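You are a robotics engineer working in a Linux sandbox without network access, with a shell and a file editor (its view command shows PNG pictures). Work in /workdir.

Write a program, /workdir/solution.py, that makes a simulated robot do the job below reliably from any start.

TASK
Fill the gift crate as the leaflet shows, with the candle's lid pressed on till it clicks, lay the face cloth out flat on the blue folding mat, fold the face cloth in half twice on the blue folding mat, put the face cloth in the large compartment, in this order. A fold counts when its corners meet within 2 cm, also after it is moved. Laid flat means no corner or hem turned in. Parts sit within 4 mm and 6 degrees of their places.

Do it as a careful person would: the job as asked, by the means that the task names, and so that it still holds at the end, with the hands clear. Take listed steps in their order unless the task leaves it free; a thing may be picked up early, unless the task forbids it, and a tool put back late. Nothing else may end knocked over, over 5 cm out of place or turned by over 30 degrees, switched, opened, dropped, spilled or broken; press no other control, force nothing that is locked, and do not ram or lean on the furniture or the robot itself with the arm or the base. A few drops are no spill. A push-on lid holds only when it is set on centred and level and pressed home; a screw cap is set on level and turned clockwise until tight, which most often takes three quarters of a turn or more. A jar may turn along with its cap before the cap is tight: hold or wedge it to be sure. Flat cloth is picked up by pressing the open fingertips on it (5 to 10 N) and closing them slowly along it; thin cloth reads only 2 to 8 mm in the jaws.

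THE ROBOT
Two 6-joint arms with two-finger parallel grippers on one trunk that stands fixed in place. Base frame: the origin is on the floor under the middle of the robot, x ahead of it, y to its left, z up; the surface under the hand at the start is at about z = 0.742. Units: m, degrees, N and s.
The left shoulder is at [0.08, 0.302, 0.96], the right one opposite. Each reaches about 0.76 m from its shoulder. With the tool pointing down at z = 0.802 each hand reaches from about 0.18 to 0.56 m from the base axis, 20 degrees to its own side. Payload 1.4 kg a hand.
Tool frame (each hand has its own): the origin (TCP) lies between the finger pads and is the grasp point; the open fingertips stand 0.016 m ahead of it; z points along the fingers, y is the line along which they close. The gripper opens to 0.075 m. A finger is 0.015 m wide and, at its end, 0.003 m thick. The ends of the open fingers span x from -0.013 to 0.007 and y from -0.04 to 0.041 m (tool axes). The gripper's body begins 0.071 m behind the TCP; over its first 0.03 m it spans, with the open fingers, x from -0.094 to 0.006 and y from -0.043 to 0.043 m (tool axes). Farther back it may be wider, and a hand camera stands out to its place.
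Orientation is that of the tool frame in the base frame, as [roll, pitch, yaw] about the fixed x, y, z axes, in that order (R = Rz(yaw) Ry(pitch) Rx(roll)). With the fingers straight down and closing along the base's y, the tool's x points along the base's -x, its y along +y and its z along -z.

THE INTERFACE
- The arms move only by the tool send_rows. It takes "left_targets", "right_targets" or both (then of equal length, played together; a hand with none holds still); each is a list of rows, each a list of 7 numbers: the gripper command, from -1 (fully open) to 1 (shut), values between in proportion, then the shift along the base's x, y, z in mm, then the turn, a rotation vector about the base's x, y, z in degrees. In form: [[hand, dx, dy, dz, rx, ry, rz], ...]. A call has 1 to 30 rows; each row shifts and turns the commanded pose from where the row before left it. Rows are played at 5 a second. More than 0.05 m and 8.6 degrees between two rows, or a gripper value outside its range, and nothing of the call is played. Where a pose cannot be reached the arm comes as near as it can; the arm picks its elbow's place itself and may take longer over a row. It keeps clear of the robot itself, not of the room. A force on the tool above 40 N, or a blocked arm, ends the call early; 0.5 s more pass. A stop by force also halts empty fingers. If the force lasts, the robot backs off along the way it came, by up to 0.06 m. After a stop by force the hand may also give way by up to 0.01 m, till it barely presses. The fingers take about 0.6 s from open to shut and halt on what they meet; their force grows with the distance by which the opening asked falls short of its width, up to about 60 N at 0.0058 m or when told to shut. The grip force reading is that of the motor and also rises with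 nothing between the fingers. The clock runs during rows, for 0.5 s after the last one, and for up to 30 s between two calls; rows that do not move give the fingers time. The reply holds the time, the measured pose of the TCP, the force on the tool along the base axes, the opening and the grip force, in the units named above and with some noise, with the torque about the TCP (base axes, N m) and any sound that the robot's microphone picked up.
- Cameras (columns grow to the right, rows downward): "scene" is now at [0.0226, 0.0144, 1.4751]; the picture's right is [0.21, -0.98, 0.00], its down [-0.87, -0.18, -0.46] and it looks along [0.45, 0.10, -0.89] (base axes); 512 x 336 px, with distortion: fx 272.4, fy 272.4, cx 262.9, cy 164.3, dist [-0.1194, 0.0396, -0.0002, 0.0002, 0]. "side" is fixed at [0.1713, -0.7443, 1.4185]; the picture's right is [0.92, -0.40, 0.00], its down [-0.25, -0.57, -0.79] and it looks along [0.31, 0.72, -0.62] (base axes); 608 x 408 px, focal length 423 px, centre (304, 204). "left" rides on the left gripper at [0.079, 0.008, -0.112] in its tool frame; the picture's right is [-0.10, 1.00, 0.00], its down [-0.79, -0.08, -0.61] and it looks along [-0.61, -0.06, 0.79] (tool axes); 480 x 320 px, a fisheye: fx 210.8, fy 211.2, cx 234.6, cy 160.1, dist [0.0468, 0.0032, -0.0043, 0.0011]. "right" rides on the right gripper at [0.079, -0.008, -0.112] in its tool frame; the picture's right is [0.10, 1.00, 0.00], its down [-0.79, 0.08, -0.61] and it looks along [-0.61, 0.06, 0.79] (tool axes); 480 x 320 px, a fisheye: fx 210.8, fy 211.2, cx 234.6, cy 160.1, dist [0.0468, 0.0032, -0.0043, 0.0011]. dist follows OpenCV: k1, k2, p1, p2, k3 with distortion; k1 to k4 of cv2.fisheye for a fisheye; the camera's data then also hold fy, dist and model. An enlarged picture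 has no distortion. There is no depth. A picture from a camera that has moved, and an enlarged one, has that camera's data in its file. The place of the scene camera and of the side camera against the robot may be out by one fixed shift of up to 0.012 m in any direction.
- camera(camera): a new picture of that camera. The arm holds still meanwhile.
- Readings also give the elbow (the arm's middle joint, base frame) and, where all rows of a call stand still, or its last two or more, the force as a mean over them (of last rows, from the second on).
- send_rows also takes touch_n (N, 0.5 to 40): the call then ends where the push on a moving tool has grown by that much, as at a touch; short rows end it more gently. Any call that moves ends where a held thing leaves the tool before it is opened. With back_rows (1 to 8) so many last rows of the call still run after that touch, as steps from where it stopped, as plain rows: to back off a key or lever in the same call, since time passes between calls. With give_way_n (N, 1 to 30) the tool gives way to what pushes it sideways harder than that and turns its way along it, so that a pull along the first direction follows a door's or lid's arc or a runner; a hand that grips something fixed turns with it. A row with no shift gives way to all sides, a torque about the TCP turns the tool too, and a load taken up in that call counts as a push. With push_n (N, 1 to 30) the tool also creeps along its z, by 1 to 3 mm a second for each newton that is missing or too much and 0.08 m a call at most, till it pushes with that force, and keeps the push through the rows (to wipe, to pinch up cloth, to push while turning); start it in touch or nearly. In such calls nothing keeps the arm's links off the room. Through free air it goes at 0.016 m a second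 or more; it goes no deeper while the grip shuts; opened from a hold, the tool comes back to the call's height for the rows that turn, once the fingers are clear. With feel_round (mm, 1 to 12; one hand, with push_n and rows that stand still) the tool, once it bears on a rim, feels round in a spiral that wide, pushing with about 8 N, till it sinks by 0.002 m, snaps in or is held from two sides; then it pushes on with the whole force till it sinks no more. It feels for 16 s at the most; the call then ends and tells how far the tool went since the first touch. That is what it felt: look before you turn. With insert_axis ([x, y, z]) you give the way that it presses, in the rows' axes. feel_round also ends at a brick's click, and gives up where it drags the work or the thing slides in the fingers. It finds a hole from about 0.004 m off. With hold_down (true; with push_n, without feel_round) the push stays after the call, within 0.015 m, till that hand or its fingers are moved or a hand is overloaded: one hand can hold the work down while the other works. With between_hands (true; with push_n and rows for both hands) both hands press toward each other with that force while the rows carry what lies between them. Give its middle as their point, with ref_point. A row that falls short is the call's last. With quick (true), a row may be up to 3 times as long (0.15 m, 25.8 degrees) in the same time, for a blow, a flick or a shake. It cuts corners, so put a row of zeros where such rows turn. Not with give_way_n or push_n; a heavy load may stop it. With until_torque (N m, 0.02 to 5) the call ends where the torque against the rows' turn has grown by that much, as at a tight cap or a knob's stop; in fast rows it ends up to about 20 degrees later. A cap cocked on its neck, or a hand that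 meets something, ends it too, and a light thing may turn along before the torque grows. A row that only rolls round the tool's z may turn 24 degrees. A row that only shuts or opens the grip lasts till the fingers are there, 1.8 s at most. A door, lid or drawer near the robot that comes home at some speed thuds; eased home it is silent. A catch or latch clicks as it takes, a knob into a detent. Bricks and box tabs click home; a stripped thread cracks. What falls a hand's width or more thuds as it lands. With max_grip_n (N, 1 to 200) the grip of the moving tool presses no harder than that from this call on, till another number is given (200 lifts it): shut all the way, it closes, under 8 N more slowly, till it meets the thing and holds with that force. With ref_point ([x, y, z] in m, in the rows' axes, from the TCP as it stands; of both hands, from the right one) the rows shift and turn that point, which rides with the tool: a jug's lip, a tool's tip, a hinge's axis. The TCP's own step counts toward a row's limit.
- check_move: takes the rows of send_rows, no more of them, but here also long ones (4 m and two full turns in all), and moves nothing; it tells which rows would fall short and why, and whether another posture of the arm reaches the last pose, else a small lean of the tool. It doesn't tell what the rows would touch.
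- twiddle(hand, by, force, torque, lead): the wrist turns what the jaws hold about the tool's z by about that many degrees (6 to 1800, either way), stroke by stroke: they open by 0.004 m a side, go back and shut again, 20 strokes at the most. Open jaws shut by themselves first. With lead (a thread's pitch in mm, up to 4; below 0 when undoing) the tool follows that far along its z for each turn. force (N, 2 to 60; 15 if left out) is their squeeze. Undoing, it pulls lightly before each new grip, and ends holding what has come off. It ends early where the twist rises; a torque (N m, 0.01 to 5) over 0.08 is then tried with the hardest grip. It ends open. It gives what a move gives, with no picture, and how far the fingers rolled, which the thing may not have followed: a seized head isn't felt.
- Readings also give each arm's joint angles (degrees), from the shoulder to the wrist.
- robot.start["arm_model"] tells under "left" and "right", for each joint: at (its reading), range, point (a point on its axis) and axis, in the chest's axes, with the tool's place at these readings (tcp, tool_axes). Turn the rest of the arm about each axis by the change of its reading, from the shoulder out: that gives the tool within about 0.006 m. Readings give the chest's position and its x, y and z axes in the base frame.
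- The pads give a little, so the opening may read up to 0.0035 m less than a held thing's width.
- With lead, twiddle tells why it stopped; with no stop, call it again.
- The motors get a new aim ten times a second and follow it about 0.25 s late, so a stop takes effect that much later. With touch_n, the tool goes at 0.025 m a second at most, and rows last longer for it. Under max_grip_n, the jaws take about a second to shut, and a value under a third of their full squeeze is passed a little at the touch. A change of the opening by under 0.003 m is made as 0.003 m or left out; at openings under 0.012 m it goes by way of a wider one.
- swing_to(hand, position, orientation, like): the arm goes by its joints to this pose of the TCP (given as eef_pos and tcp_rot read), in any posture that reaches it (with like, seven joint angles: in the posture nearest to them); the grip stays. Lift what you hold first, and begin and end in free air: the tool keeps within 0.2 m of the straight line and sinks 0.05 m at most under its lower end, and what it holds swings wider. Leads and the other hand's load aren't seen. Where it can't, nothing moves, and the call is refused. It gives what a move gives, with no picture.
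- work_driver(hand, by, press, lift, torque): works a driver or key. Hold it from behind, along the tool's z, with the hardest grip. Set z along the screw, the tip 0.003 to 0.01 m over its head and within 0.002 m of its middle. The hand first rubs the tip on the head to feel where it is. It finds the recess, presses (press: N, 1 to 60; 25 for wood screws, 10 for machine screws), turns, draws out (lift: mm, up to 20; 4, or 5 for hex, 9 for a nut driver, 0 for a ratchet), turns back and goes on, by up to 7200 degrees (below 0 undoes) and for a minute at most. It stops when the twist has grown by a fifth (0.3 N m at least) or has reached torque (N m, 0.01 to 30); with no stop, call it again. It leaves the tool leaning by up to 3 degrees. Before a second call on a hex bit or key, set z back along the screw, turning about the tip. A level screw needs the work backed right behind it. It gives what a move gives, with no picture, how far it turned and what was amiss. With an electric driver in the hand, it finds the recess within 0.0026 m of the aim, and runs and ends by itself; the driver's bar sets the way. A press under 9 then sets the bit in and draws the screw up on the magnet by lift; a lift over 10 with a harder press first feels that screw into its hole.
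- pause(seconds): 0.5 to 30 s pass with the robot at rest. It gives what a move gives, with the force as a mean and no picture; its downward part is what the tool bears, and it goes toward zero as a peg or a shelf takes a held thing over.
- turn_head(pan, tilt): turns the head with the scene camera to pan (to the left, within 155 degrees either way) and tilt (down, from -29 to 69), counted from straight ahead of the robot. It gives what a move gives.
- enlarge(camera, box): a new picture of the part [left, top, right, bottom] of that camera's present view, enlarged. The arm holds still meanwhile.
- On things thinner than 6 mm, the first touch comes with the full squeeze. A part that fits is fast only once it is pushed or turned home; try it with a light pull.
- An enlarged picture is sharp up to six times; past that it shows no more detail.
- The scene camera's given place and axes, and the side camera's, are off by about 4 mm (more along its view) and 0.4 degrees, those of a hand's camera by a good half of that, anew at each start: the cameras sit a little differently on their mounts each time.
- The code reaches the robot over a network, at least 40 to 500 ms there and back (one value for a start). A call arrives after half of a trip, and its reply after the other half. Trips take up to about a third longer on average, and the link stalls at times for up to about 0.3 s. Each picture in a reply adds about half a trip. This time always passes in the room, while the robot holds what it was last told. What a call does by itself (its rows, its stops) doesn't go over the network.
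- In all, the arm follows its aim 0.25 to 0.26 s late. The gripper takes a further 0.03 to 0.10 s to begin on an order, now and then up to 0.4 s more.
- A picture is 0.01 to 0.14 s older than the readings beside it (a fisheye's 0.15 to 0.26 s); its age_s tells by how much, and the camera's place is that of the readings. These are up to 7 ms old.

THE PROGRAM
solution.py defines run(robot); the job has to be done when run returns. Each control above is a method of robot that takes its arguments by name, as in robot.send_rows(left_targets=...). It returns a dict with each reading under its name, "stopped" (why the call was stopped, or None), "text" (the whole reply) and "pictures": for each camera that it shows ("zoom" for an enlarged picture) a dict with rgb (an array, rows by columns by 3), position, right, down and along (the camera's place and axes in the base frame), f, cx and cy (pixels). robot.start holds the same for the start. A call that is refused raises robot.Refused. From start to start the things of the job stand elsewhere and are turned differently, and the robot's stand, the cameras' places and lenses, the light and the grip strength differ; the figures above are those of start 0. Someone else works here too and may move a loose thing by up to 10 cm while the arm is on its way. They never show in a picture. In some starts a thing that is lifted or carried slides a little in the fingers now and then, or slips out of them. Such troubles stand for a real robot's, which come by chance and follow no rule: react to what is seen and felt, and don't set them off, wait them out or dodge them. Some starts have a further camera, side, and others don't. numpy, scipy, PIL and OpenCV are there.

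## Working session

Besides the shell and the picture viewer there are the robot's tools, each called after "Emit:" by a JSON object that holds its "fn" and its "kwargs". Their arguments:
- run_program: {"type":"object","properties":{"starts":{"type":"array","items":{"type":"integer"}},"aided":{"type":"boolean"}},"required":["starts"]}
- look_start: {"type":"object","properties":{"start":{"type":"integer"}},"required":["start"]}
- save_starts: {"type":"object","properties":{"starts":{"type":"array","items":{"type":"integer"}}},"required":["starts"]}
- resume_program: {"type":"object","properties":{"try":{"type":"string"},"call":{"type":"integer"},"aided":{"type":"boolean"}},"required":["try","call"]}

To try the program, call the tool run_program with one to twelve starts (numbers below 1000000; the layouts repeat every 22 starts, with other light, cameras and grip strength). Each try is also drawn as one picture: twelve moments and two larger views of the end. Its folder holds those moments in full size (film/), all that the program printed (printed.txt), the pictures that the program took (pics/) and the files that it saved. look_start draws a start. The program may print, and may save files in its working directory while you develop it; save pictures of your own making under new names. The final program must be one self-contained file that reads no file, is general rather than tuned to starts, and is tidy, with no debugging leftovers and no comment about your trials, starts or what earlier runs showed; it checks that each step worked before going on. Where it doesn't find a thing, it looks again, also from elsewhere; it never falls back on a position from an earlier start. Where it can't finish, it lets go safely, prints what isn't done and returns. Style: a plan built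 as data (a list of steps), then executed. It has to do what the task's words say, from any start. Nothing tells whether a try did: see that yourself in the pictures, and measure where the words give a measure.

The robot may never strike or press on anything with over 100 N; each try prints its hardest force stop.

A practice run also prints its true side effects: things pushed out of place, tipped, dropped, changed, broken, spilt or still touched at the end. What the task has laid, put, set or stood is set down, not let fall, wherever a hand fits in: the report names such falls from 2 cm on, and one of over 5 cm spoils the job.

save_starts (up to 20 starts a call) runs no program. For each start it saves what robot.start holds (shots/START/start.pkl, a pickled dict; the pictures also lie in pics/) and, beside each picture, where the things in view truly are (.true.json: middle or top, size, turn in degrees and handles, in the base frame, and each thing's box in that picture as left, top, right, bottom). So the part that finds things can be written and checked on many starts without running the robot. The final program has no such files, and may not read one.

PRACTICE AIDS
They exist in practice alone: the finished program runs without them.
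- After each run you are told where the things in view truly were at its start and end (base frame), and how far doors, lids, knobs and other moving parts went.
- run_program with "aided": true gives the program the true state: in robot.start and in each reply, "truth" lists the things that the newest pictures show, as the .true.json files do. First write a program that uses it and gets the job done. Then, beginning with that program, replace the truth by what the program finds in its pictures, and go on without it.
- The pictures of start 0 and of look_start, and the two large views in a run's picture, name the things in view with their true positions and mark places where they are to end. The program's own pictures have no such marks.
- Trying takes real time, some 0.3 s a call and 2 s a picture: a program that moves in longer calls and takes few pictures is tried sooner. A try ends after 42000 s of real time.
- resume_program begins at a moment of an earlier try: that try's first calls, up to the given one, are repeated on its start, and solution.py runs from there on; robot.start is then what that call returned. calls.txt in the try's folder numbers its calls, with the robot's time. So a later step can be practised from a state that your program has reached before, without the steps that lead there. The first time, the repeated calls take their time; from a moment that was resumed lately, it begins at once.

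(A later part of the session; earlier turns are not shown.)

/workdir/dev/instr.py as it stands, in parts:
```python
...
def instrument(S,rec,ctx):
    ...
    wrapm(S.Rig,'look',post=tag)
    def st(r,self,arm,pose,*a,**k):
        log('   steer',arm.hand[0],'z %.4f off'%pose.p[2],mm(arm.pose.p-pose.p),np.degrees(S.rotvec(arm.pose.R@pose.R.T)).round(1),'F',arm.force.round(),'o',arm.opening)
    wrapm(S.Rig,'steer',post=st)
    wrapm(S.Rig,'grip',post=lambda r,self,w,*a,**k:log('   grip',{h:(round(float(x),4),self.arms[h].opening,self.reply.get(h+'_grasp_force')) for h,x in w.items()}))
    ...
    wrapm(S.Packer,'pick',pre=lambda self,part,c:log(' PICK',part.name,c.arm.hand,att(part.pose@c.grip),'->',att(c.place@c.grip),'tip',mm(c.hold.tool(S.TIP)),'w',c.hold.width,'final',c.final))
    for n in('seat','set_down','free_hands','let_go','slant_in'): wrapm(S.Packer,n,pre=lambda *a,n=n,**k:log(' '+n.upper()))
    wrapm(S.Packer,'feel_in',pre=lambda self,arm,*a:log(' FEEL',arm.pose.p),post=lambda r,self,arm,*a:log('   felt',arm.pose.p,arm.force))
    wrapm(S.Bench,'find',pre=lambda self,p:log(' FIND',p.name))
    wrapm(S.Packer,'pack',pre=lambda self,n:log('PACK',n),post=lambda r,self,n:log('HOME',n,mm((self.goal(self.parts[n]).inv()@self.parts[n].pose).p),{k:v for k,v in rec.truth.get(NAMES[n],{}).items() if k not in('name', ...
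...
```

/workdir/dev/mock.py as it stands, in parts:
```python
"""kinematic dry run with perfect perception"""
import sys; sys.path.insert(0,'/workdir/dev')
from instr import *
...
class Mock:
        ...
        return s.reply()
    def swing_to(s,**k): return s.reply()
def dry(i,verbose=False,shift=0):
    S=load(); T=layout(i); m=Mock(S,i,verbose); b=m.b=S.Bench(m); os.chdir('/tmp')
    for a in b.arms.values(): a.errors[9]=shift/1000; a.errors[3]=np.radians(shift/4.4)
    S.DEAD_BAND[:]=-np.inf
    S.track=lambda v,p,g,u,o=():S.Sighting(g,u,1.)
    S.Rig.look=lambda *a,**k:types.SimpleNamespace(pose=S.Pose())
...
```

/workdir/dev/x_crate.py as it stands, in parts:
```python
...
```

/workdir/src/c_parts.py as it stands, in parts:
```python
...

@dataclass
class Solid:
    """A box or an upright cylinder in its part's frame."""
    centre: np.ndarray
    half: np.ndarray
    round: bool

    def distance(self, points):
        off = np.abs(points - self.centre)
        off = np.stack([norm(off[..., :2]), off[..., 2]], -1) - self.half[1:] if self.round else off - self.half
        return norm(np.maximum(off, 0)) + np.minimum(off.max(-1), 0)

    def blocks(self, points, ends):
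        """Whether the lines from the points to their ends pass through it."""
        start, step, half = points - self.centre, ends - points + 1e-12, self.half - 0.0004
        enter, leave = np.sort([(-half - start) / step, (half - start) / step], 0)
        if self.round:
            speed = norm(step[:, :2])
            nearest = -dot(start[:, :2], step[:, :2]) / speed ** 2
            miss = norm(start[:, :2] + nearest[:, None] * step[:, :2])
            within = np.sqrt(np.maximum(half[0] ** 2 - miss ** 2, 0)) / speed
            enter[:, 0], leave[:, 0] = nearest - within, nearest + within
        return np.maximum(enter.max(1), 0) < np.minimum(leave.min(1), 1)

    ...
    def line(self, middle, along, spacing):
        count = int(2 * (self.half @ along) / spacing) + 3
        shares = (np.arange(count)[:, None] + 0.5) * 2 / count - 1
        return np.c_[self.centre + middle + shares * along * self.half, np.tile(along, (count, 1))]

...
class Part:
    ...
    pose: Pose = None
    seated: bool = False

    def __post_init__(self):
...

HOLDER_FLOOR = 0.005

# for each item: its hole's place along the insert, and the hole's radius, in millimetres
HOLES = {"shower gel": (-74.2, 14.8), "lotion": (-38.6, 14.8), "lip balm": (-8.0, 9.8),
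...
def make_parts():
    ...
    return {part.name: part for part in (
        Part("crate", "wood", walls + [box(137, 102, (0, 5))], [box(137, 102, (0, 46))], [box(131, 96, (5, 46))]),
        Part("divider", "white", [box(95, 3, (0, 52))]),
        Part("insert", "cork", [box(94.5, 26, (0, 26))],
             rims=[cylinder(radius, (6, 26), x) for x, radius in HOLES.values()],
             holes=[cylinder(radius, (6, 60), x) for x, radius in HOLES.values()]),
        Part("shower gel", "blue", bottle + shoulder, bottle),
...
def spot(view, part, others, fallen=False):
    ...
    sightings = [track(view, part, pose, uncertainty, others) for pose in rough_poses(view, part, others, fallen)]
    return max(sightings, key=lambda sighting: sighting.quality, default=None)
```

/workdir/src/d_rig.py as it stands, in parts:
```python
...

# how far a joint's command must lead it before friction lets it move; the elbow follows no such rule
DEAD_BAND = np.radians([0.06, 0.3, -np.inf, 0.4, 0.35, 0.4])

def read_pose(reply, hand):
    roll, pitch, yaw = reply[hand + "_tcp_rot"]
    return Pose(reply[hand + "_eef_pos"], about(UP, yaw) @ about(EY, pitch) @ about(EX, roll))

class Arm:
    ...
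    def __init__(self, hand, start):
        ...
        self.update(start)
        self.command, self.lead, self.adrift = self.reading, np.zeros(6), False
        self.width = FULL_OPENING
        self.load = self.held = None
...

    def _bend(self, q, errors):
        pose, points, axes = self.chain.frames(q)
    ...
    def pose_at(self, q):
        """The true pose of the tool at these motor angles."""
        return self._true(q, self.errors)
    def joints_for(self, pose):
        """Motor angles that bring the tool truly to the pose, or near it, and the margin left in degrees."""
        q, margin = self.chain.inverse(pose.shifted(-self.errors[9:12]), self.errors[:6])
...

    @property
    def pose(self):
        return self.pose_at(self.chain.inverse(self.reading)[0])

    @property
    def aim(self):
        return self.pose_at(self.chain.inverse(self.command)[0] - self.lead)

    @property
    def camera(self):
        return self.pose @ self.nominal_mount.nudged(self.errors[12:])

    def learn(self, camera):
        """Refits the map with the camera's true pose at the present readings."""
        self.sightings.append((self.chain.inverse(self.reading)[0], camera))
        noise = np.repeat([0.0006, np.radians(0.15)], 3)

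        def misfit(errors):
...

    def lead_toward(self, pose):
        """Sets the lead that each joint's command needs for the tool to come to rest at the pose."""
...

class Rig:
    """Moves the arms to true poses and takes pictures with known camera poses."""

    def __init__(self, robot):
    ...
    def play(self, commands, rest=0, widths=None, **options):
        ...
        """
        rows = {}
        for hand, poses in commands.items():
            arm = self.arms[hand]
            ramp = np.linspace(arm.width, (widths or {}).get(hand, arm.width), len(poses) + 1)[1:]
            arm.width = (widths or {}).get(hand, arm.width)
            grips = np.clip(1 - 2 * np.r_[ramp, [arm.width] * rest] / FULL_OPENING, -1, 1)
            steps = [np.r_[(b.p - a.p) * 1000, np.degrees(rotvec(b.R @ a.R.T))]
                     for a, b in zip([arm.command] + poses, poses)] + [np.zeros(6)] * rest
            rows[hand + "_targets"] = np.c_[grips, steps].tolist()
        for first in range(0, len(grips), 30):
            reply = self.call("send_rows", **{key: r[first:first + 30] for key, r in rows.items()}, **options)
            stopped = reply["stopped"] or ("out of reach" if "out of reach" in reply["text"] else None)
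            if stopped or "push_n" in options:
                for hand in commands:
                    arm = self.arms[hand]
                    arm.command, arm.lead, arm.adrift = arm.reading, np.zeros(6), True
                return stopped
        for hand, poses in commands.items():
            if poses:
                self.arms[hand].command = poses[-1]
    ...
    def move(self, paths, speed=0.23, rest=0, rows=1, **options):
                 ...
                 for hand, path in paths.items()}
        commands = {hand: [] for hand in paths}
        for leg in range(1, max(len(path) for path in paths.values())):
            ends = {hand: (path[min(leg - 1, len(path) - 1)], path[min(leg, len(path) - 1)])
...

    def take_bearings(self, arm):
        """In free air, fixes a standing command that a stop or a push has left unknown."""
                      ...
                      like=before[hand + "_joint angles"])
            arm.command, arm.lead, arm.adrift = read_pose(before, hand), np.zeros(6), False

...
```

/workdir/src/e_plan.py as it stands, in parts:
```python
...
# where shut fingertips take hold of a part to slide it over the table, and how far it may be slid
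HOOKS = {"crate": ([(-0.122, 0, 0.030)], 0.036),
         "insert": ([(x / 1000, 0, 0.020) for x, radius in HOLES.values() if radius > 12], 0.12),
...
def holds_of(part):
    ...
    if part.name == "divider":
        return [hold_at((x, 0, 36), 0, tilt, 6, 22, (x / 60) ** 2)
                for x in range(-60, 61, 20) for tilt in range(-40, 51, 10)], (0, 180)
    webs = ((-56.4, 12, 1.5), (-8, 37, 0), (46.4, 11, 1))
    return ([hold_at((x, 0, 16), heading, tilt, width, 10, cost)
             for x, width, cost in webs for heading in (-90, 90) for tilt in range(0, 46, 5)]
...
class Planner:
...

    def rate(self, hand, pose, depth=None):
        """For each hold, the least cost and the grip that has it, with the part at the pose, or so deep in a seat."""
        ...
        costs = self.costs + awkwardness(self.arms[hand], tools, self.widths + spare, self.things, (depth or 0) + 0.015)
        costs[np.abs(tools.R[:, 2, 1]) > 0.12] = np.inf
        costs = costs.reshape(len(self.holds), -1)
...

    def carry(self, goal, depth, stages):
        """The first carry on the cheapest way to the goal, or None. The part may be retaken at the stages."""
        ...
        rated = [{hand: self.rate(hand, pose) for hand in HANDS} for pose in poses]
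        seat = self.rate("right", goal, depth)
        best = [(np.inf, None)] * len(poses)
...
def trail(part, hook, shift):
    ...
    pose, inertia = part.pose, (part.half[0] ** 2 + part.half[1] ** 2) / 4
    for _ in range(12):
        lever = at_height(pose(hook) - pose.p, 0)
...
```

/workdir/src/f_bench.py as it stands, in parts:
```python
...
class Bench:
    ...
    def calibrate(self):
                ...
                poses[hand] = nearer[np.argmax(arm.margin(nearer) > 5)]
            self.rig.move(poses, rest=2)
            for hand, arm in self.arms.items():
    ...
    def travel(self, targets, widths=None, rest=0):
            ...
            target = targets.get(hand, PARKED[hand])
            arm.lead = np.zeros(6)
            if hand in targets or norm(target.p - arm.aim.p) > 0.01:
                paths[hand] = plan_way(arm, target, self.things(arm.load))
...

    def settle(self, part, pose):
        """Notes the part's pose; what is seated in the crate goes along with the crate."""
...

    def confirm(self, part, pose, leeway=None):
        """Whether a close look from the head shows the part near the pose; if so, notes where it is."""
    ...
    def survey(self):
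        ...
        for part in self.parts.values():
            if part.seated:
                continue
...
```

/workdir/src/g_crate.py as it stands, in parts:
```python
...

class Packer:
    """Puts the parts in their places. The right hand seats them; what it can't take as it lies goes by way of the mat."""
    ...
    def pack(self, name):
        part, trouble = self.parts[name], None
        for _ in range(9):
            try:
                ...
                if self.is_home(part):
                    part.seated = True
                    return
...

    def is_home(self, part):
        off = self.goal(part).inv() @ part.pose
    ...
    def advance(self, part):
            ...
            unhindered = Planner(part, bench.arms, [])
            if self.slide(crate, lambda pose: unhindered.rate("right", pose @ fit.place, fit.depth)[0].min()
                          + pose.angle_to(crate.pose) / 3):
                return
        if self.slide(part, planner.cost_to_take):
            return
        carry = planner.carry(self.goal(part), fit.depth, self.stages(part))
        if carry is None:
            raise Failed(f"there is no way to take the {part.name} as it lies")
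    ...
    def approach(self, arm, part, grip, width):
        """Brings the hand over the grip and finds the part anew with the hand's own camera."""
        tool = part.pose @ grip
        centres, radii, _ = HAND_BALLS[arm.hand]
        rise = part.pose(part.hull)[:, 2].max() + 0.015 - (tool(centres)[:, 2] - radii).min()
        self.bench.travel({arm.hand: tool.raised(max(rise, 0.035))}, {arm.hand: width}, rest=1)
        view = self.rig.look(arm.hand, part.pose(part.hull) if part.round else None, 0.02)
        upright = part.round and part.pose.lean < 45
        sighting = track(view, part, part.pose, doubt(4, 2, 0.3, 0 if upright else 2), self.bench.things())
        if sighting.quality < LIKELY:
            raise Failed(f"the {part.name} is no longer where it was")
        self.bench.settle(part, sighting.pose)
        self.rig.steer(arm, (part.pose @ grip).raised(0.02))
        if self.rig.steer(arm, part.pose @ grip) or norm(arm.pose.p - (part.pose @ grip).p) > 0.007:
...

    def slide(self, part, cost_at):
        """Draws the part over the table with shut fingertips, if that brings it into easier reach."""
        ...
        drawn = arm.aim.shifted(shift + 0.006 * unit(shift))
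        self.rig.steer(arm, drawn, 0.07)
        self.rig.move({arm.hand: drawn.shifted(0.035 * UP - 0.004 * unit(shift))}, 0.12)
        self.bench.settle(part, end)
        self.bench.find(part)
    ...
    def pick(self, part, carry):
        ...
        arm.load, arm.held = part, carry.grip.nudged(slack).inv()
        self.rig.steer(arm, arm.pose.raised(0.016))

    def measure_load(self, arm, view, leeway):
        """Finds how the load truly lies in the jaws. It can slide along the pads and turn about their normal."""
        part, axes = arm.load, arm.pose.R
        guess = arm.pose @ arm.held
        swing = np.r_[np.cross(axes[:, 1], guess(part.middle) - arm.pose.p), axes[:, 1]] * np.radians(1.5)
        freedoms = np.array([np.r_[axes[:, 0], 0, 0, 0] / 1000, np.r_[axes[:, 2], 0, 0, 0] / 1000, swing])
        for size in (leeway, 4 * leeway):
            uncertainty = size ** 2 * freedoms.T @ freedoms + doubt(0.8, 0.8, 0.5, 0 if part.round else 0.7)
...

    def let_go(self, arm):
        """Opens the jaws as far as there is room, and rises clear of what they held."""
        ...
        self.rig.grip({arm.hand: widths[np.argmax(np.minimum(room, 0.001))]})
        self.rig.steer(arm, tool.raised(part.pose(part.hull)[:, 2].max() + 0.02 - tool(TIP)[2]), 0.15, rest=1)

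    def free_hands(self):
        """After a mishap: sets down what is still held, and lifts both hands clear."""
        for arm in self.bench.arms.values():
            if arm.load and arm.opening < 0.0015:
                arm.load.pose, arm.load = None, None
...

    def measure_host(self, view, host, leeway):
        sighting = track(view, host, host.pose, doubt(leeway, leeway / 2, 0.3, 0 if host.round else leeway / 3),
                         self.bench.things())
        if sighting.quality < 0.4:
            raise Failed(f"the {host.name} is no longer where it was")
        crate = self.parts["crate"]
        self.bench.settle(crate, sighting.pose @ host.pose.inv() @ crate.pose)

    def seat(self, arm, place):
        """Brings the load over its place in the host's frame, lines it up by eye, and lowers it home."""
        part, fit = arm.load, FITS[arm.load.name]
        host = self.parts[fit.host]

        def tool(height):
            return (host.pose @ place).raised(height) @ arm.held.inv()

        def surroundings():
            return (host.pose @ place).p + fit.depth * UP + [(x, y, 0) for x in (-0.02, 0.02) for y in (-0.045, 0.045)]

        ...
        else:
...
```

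```bash
cd /workdir; cat > dev/ed.py <<'EOF'
def sub(f,*pairs):
    p='/workdir/'+f; s=open(p).read()
    for a,b in zip(pairs[::2],pairs[1::2]):
        if isinstance(a,tuple):
            assert s.count(a[0])==1,(f,a[0],s.count(a[0])); i=s.index(a[0]); j=s.index(a[1],i+1) if a[1] else len(s); s=s[:i]+b+s[j:]
        else:
            assert s.count(a)==1,(f,a,s.count(a)); s=s.replace(a,b)
    open(p,'w').write(s)
EOF
cat > /tmp/e.py <<'EOF'
import sys; sys.path.insert(0,'/workdir/dev')
from ed import sub
sub('src/d_rig.py',
("# how far a joint's command must lead","\n\ndef read_pose"),
'''# how far friction keeps each motor behind its command, and how far the play in its gears keeps the link behind that
FRICTION_LAG = np.radians([0.07, 0.3, 0.22, 0.62, 0.45, 0.55])
GEAR_PLAY = np.radians([0.14, 0.11, 0.06, 0.05, 0.10, 0.09])
''',
'''        self.command, self.lead, self.adrift = self.reading, np.zeros(6), False
        self.width''','''        self.sense = np.zeros(6, int)
        self.lags = np.outer([0, 1, -1], FRICTION_LAG)
        self.restart(self.reading, adrift=False)
        self.width''',
'''    def _bend(self, q''','''    def restart(self, command, adrift):
        """Takes the robot's standing command to be this pose; adrift, that is only roughly so."""
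        self.command, self.adrift = command, adrift
        self.wanted = self.chain.inverse(command)[0] - self.sense * GEAR_PLAY

    def _bend(self, q''',
'"""The true pose of the tool at these motor angles."""','"""The true pose of the tool at these joint angles."""',
'"""Motor angles that bring','"""Joint angles that bring',
('''    @property
    def pose(self):''','''    @property
    def camera'''),'''    @property
    def joints(self):
        return self.chain.inverse(self.reading)[0] - self.sense * GEAR_PLAY

    @property
    def lag(self):
        return self.chain.inverse(self.command)[0] - self.chain.inverse(self.reading)[0]

    @property
    def pose(self):
        return self.pose_at(self.joints)

    @property
    def aim(self):
        return self.pose_at(self.wanted)

''',
"self.sightings.append((self.chain.inverse(self.reading)[0], camera))","self.sightings.append((self.joints, camera))",
"noise = np.repeat([0.0006, np.radians(0.15)], 3)","noise = np.repeat([0.0004, np.radians(0.09)], 3)",
("    def lead_toward","\n\nclass Rig"),'''    def commands_for(self, poses):
        """Commands that take the tool through the true poses: each joint's leads it by its friction and play."""
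        commands, reached = [], self.joints
        for pose in poses:
            self.wanted = self.joints_for(pose)[0]
            step = self.wanted - reached
            moving = (step * self.sense > 0) | (np.abs(step) > 0.2 * (FRICTION_LAG + GEAR_PLAY))
            self.sense = np.where(moving, np.sign(step), self.sense).astype(int)
            reached = np.where(moving, self.wanted, reached)
            lead = self.lags[self.sense, range(6)] + self.sense * GEAR_PLAY
            commands.append(self.chain.forward(self.chain.clip(self.wanted + lead)))
        return commands
''',
("        rows = {}\n        for hand, poses in commands.items():","        for hand, poses in commands.items():\n            if poses"),
'''        rows = {}
        for hand, poses in commands.items():
            arm = self.arms[hand]
            ramp = np.linspace(arm.width, (widths or {}).get(hand, arm.width), len(poses) + 1)[1:]
            arm.width = (widths or {}).get(hand, arm.width)
            grips = np.clip(1 - 2 * np.r_[ramp, [arm.width] * rest] / FULL_OPENING, -1, 1)
            steps = [np.r_[(b.p - a.p) * 1000, np.degrees(rotvec(b.R @ a.R.T))]
                     for a, b in zip([arm.command] + poses, poses)] + [np.zeros(6)] * rest
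            rows[hand + "_targets"] = np.c_[grips, steps]
        pieces = 1 + np.max([(norm(r[:, 1:4]) / 49, norm(r[:, 4:]) / 8.5) for r in rows.values()], (0, 1)).astype(int)
        rows = {key: np.repeat(np.c_[r[:, 0], r[:, 1:] / pieces[:, None]], pieces, 0).tolist() for key, r in rows.items()}
        for first in range(0, pieces.sum(), 30):
            reply = self.call("send_rows", **{key: r[first:first + 30] for key, r in rows.items()}, **options)
            stopped = reply["stopped"] or ("out of reach" if "out of reach" in reply["text"] else None)
            if stopped or "push_n" in options:
                for hand in commands:
                    self.arms[hand].restart(self.arms[hand].reading, adrift=True)
                return stopped
''',
"        commands = {hand: [] for hand in paths}\n","        poses = {hand: [] for hand in paths}\n",
("                arm = self.arms[hand]\n                commands[hand] +=","    def take_bearings"),
'''                poses[hand] += [a.toward(b, i / count) for i in range(1, count + 1)]
        return self.play({hand: self.arms[hand].commands_for(poses[hand]) for hand in paths}, rest, **options)

    def come_to_rest(self, arm):
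        """In free air, waits for the joints to catch up, and notes how far friction keeps them behind."""
        for _ in range(3):
            if (np.abs(arm.lag) < FRICTION_LAG + 0.009).all():
                arm.lags[arm.sense, range(6)] += 0.3 * (arm.lag - arm.lags[arm.sense, range(6)])
                return
            self.call("pause", seconds=0.5)

    def guide(self, arm, path, speed=0.1, **options):
        """Moves one hand, which must not be stopped on its way."""
        stopped = self.move({arm.hand: path}, speed, **options)
        if stopped:
            raise Failed(f"the {arm.hand} hand was stopped: {stopped}")

''',
"            arm.command, arm.lead, arm.adrift = read_pose(before, hand), np.zeros(6), False","            arm.restart(read_pose(before, hand), adrift=False)")

sub('src/c_parts.py',
"walls + [box(137, 102, (0, 5))], [box(137, 102, (0, 46))], [box(131, 96, (5, 46))]","walls + [box(137, 102, (0, 6))], [box(137, 102, (0, 46))], [box(131, 96, (6, 46))]",
"cylinder(radius, (6, 26), x)","cylinder(radius, (12, 26), x)","cylinder(radius, (6, 60), x)","cylinder(radius, (12, 60), x)",
"/ spacing) + 3\n","/ spacing) + 6\n",
"HOLDER_FLOOR = 0.005\n","HOLDER_FLOOR = 0.005\nCRATE_FLOOR = 0.006\n",
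"    seated: bool = False\n",'    seated_in: "Part" = None\n')

sub('src/e_plan.py',
'''hold_at((x, 0, 36), 0, tilt, 6, 22, (x / 60) ** 2)
                for x in range(-60, 61, 20)''','''hold_at((x, 0, 34), 0, tilt, 6, 22, ((x + 35) / 15) ** 2)
                for x in range(-50, 41, 15)''',
"(-8, 37, 0)","(-8, 32, 0)","heading, tilt, width, 10, cost)","heading, tilt, width, 14, cost)",
("    def rate(self","        costs[np.abs"),'''    def rate(self, hand, pose, entry=None):
        """For each hold, the least cost and the grip that has it, with the part at the pose.

        A pose in a seat comes with the pose from which the part enters it.
        """
        arm, tools = self.arms[hand], pose @ self.grips
        if entry is None:
            costs = self.costs + awkwardness(arm, tools, self.widths + self.spares, self.things, 0.02)
        else:
            costs = (self.costs + awkwardness(arm, tools, self.widths + 0.004, self.things, 0)
                     + awkwardness(arm, entry @ self.grips, self.widths, self.things, 0.012))
''',
"def carry(self, goal, depth, stages)","def carry(self, goal, entry, stages)",'self.rate("right", goal, depth)','self.rate("right", goal, entry)',
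'[(-0.122, 0, 0.030)], 0.036)','[(-0.122, 0, 0.030)], 0.040)')

sub('src/f_bench.py',
"            self.rig.move(poses, rest=2)","            self.rig.move(poses, rest=3)",
"            arm.lead = np.zeros(6)\n","",
("    def settle(self","    def confirm"),'''    def hover(self, arm, pose, width=None):
        """Takes the hand to the pose and lets it come to rest there."""
        self.travel({arm.hand: pose}, {arm.hand: arm.width if width is None else width}, rest=3)
        self.rig.come_to_rest(arm)

    def settle(self, part, pose):
        """Notes the part's pose; what is seated in it goes along."""
        for other in self.parts.values():
            if other.seated_in is part:
                self.settle(other, pose @ part.pose.inv() @ other.pose)
        part.pose = pose

''',
"            if part.seated:","            if part.seated_in:")

sub('src/g_crate.py',
("@dataclass\nclass Fit","class Packer"),'''@dataclass
class Fit:
    """Where a part belongs in its host's frame, and how it goes in.

    It enters at a slant, in degrees, with its low edge set `back` from the side of the mouth that it then leans on.
    """
    host: str
    place: Pose
    depth: float
    slant: float
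    back: float


FITS = {"divider": Fit("crate", level((0.066, 0, CRATE_FLOOR), 90), 0.040, 5, 0.002),
        "insert": Fit("crate", level((0.1022, 0, CRATE_FLOOR), -90), 0.040, 5, 0.004),
        "lid": Fit("candle", Pose((0, 0, 0.033)), 0.011, 10, -0.003),
        **{name: Fit("insert", Pose((x / 1000, 0, 0.012)), 0.014, 18, 0.0035) for name, (x, _) in HOLES.items()}}

GRIP_FORCE = 40
LID_FORCE = 28


''',
"for _ in range(9):","for _ in range(12):",
"part.seated = True","part.seated_in = self.parts[FITS[name].host]",
'''    def is_home(self''','''    def entering(self, part, goal, low, ahead, dip, share=1.0):
        """The part at a share of its slant over its goal, its low edge so far ahead and so deep in the mouth."""
        fit = FITS[part.name]
        turn, edge = about(np.cross(UP, low), share * fit.slant), low * part.half[0]
        return Pose(goal.p + (fit.depth - dip) * UP + ahead * low + edge - turn @ edge, turn @ goal.R)

    def is_home(self''',
'''unhindered.rate("right", pose @ fit.place, fit.depth)[0].min()
                          + pose.angle_to(crate.pose) / 3):''','''pose.angle_to(crate.pose) / 3
                          + unhindered.rate("right", pose @ fit.place, pose.raised(0.05) @ fit.place)[0].min()):''',
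'''        carry = planner.carry(self.goal(part), fit.depth, self.stages(part))
''','''        goal = self.goal(part)
        entry = self.entering(part, goal, crate.pose.R[:, 0], 0, -0.01, part.round)
        carry = planner.carry(goal, entry, self.stages(part))
''',
"        self.bench.travel({arm.hand: tool.raised(max(rise, 0.035))}, {arm.hand: width}, rest=1)\n","        self.bench.hover(arm, tool.raised(max(rise, 0.03)), width)\n",
("        self.rig.steer(arm, (part.pose @ grip).raised(0.02))","    def slide"),'''        tool = part.pose @ grip
        self.rig.guide(arm, [tool.raised(max(rise - 0.01, 0.02)), tool], rest=1)
        if norm(arm.pose.p - tool.p) > 0.0025:
            self.rig.guide(arm, tool, rest=1)
        if norm(arm.pose.p - tool.p) > 0.007:
            raise Failed(f"the hand did not get to the {part.name}")

''',
'''        self.rig.steer(arm, drawn, 0.07)
        self.rig.move({arm.hand: drawn.shifted(0.035 * UP - 0.004 * unit(shift))}, 0.12)
''','''        self.rig.guide(arm, [drawn, drawn.shifted(-0.006 * unit(shift)), drawn.shifted(0.035 * UP - 0.006 * unit(shift))], 0.07)
''',
"        self.rig.steer(arm, arm.pose.raised(0.016))\n","",
("        for size in (leeway, 4 * leeway):","    def let_go"),'''        slack = doubt(0.8, 0.8, 0.5, 0 if part.round else 0.7)
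        near, far = (track(view, part, guess, size ** 2 * freedoms.T @ freedoms + slack, self.bench.things())
                     for size in (leeway, 6))
        sighting = far if far.quality > near.quality + 0.12 else near
        if sighting.quality > 0.4:
            arm.held = arm.pose.inv() @ sighting.pose
        part.pose = arm.pose @ arm.held

    def look_at_load(self, arm, below):
        hull = (arm.pose @ arm.held)(arm.load.hull)
        around = below + np.array([(x, y, 0) for x in (-0.025, 0.025) for y in (-0.045, 0.045)])
        return self.rig.look(arm.hand, np.r_[hull, around] if arm.load.round else None, 0.01)

    def set_down(self, arm, place):
        self.bench.hover(arm, place.raised(0.02) @ arm.held.inv())
        self.measure_load(arm, self.look_at_load(arm, place.p), 1.5)
        self.rig.guide(arm, [place.raised(height) @ arm.held.inv() for height in (0.012, 0.003, -0.001)], 0.05, rest=1)
        self.let_go(arm)

''',
'''        part, axes = arm.load, arm.pose.R
''','''        part, axes = arm.load, arm.pose.R
        if arm.opening < 0.0015:
            raise Failed(f"the {part.name} has slipped out of the jaws")
''',
"        self.rig.steer(arm, tool.raised(part.pose(part.hull)[:, 2].max() + 0.02 - tool(TIP)[2]), 0.15, rest=1)",
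"        self.rig.guide(arm, tool.raised(part.pose(part.hull)[:, 2].max() + 0.01 - tool(TIP)[2]))",
'''        """After a mishap: sets down what is still held, and lifts both hands clear."""
''','''        """After a mishap: sets down what is still held, and lifts both hands clear."""
        self.rig.call("pause", seconds=0.5)
''',
("    def measure_host",None),'''    def measure_host(self, view, host, leeway):
        sighting = track(view, host, host.pose, doubt(leeway, leeway / 2, 0.2, 0 if host.round else leeway / 3),
                         self.bench.things())
        if sighting.quality > LIKELY:
            self.bench.settle(host, sighting.pose)
        return sighting.quality > LIKELY

    def seat(self, arm, place):
        """Lines the load up by eye over its place in the host's frame, and works it in from a slant."""
        part, fit, rig = arm.load, FITS[arm.load.name], self.rig
        host, rear = self.parts[fit.host], self.parts["crate"].pose.R[:, 0]
        goal = host.pose @ place
        low = rear if part.round else goal.R[:, 0] * (1 if arm.held.R[0, 0] > 0 else -1)

        def tool(ahead, dip, share):
            return self.entering(part, host.pose @ place, low, ahead * fit.back, dip, share) @ arm.held.inv()

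        self.bench.hover(arm, tool(-1, -0.018, 1))
        view = self.look_at_load(arm, goal.p + fit.depth * UP)
        self.measure_load(arm, view, 2)
        if not self.measure_host(view, host, 3):
            raise Failed(f"the {host.name} is no longer where it was")
        for attempt in range(6):
            if awkwardness(arm, stack([tool(0, fit.depth - 0.004, 0)]), arm.opening, self.bench.things(part), 0)[0] == np.inf:
                raise Failed(f"the {part.name} has shifted too far in the jaws")
            aside = 0.0005 * attempt * direction(137 * attempt)
            for _ in range(3):
                rig.guide(arm, tool(-1, -0.005, 1).shifted(aside), 0.06, rest=3)
                rig.come_to_rest(arm)
                view = self.look_at_load(arm, goal.p + fit.depth * UP)
                self.measure_load(arm, view, 0.7)
                self.measure_host(view, host, 1)
                if norm((arm.pose(arm.held.p) - tool(-1, -0.005, 1)(arm.held.p) - aside)[:2]) < 0.0015:
                    break
            dip = 0.0035 if part.round else 0.005
            way = [(-1, dip, 1), (0.4, dip + 0.002, 1), (0.6, dip + 0.002, 1), (0.6, dip + 0.0045, 0)]
            rig.guide(arm, [tool(*point).shifted(aside) for point in way], 0.04, rows=2, rest=1)
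            if arm.pose.p[2] < tool(0, 0.004, 0).p[2]:
                rig.guide(arm, tool(0.2, fit.depth + 0.0015, 0).shifted(0.0012 * rear), 0.05, rest=1)
                if self.has_gone_in(arm):
                    break
            rig.guide(arm, tool(0, -0.008, 0), 0.08, rest=1)
            self.measure_load(arm, self.look_at_load(arm, goal.p + fit.depth * UP), 2)
        else:
            raise Failed(f"the {part.name} did not go in")
        self.let_go(arm)
        if part.name == "lid":
            self.press_lid(arm)
        self.inspect(part)

    def has_gone_in(self, arm):
        part = arm.load
        goal, held = self.goal(part), arm.held
        self.measure_load(arm, self.look_at_load(arm, goal.p), 1)
        if not part.round:
            self.measure_load(arm, self.rig.look("scene", goal(part.hull), 0.035), 2)
        off = goal.inv() @ part.pose
        return off.p[2] < (0.009 if part.name == "lid" else 0.006) and off.lean < 6 and norm(off.p[:2]) < 0.006

    def press_lid(self, arm):
        """Presses on the middle of the lid with shut fingertips."""
        lid = self.parts["lid"]
        top = lid.pose(2 * lid.middle)
        out = bearing(top - arm.chain.base)
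        axes = [attitude(out, tilt, roll) for tilt in range(0, 41, 5) for roll in range(-90, 91, 30)]
        tools = stack([Pose(top - R @ TIP, R) for R in axes])
        tool = tools[np.argmin(awkwardness(arm, tools.raised(-0.008), 0, self.bench.things(lid, self.parts["candle"]), 0.03)
                               + 20 * tools.R[:, 2, 2])]
        self.bench.hover(arm, tool.raised(0.02), 0.0)
        self.rig.guide(arm, tool, 0.06)
        self.rig.look(arm.hand)
        self.rig.play({arm.hand: []}, 10, push_n=LID_FORCE, insert_axis=[0, 0, -1])
        self.rig.look(arm.hand)
        self.rig.move({arm.hand: tool.raised(0.05)}, 0.1)
        self.rig.take_bearings(arm)

    def inspect(self, part):
        """With the hands out of the way, finds how the part and all that it sits in truly lie."""
        bench = self.bench
        bench.travel({})
        nest = [part]
        while nest[0].name in FITS:
            nest.insert(0, self.parts[FITS[nest[0].name].host])
        for thing in nest:
            lean = 0 if thing.name == "crate" else 1.5
            if not bench.confirm(thing, thing.pose, doubt(2, lean, lean, 0 if thing.round else 1)):
                raise Failed(f"the {thing.name} is not seen in its place")
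''')
sub('dev/instr.py',
"""    def st(r,self,arm,pose,*a,**k):
        log('   steer'""","""    def st(r,self,arm,pose,*a,**k):
        pose=pose[-1] if isinstance(pose,list) else pose
        log('   guide'""","wrapm(S.Rig,'steer',post=st)","wrapm(S.Rig,'guide',post=st)",
"'let_go','slant_in')","'let_go','press_lid','inspect')",
("    wrapm(S.Packer,'feel_in'","    wrapm(S.Bench,'find'"),"    wrapm(S.Packer,'has_gone_in',post=lambda r,self,arm:log(' GONE_IN',r,mm((self.goal(arm.load).inv()@arm.load.pose).p)))\n")
sub('dev/mock.py',"    S.DEAD_BAND[:]=-np.inf\n","    S.GEAR_PLAY[:]=0\n    for a in b.arms.values(): a.lags*=0\n","    def swing_to(s,**k): return s.reply()","    def swing_to(s,**k): return s.reply()\n    pause=swing_to")
EOF
python3 /tmp/e.py && python3 dev/mock.py 0 2>&1 | cut -c1-150 | awk '/HIT/{k=$1 $5 $6; if(c[k]++>0) next} {print}' | tail -70
```

```text
0 clock 214 cpu 9.6
1 clock 242 cpu 9.5
2 [11 20]  SLIDE insert right [-35.1   2.9  20. ] [ 0.7   0.09 -0.71] [-18.5 -23.6   0. ] to [ 0.749 -0.252  0.74 ] -15
2 [14 26] HIT right insert [-0.0033] [0.0143] 1
2 clock 275 cpu 11.8
3 clock 241 cpu 10.1
4 clock 263 cpu 10.6
5 [15 26] HIT right leaflet [0.03] [0.03] -0.002787798454950675
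5 clock 207 cpu 7.6
6 clock 265 cpu 11.1
7 [11 21]  SLIDE insert right [30.6  4.1 20. ] [ 0.8  -0.19 -0.57] [-52.6 -73.    0. ] to [ 0.683 -0.507  0.74 ] -88
7 [14 27] HIT right insert [-0.0067] [0.0136] 1
7 clock 250 cpu 10.4
8 clock 252 cpu 11.6
9 clock 250 cpu 10.2
10 [11 20]  SLIDE insert right [-42.1   5.4  20. ] [ 0.82 -0.01 -0.57] [-27.9 -11.1   0. ] to [ 0.735 -0.356  0.74 ] -114
10 [14 26] HIT right insert [-0.0045] [0.0071] 1
10 clock 237 cpu 9.2
11 clock 237 cpu 11.1
12 clock 242 cpu 9.4
13 [1 2]  SLIDE crate right [-125.     0.7   30. ] [ 0.08 -0.02 -1.  ] [-39.4  -6.6   0. ] to [ 0.49  -0.383  0.74 ] 2
13 [4 6] HIT right crate [-0.0048] [0.0198] 1
13 [117 230]  SLIDE lid right [ 5.8  2.8 11. ] [ 0.78  0.26 -0.57] [-42.6 -14.4   0. ] to [ 0.676 -0.091  0.74 ] -7
13 [119 236] HIT right lid [-0.0049] [0.0148] 1
13 clock 274 cpu 10.9
14 clock 240 cpu 9.8
15 [42 77] HIT left leaflet [0.0178] [0.03] -0.0029188846061595163
15 clock 240 cpu 10.4
16 [11 21]  SLIDE insert right [-40.7  -6.1  20. ] [ 0.78 -0.26 -0.57] [-58.8 -68.1   0. ] to [ 0.677 -0.551  0.74 ] 66
16 [14 27] HIT right insert [-0.0034] [0.0108] 1
16 clock 260 cpu 10.4
17 clock 242 cpu 10.1
18 clock 241 cpu 10.4
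19 [100 201]  SLIDE lid left [-3.9 -5.1 11. ] [ 0.82 -0.08 -0.57] [-67.2   6.3   0. ] to [0.716 0.238 0.74 ] 122
19 [102 206] HIT left lid [-0.004] [0.0142] 1
19 clock 257 cpu 9.7
20 clock 244 cpu 10.4
21 [11 20]  SLIDE insert right [27.7  5.1 20. ] [ 0.75 -0.13 -0.64] [-34.5  49.1   0. ] to [ 0.727 -0.347  0.74 ] -92
21 [14 26] HIT right insert [-0.0046] [0.007] 1
21 clock 247 cpu 10.6
```

```bash
cd /workdir; cat > /tmp/e.py <<'EOF'
import sys; sys.path.insert(0,'/workdir/dev')
from ed import sub
sub('src/c_parts.py',
'''    return max(sightings, key=lambda sighting: sighting.quality, default=None)''',
'''    for twin in (other for other in others if other.colour == part.colour and other is not part):
        sightings = [sighting for sighting in sightings if np.median(twin.distance(sighting.pose(part.hull))) > 0.015]
    return max(sightings, key=lambda sighting: sighting.quality, default=None)''')
EOF
python3 /tmp/e.py; grep "spot divider" runs/012_start22/log.txt | head -3; cat > dev/x.py <<'EOF'
from job import *
@trial
def run(rec):
    b=begin(rec,380,3)
    if START%2: FITS['lid'].slant=0; FITS['lid'].back=0
    b.calibrate(); k=Packer(b)
    for n in ORDER:
        if n in('divider','lip balm'): b.survey()
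        k.pack(n); save_state(rec,b)
EOF
cp dev/x.py dev/x_crate.py; cat > dev/sum.sh <<'EOF'
# sum.sh RUN [pattern]: one-screen digest of a batch
for d in /workdir/runs/$1_start*; do echo "== ${d##*start}: $(grep -E "${2:-PRINT|  ! |SLIDE|HOME|QUIT|Traceback|Error}" $d/log.txt | sed -E 's/HOME ([a-z ]+) \[.*/+\1/; s/(SLIDE [a-z]+).*/\1/; s/; the commanded pose is now the measured one//; s/send_rows//; s/ +/ /g' | cut -c1-130 | tr '\n' ' ')"; done
EOF
```

```text
[24 23s]    spot divider False q 0.77 err [-101.5 1127.     0.3] yaw 6.0 lean 0.0/0
[24 23s]    spot divider False q 0.46 err [271.5 589.2   0.1] yaw 10.7 lean 0.0/0
[24 23s]    spot divider False q 0.73 err [ 0.4 -0.1 -0.3] yaw 0.3 lean 0.0/0
```

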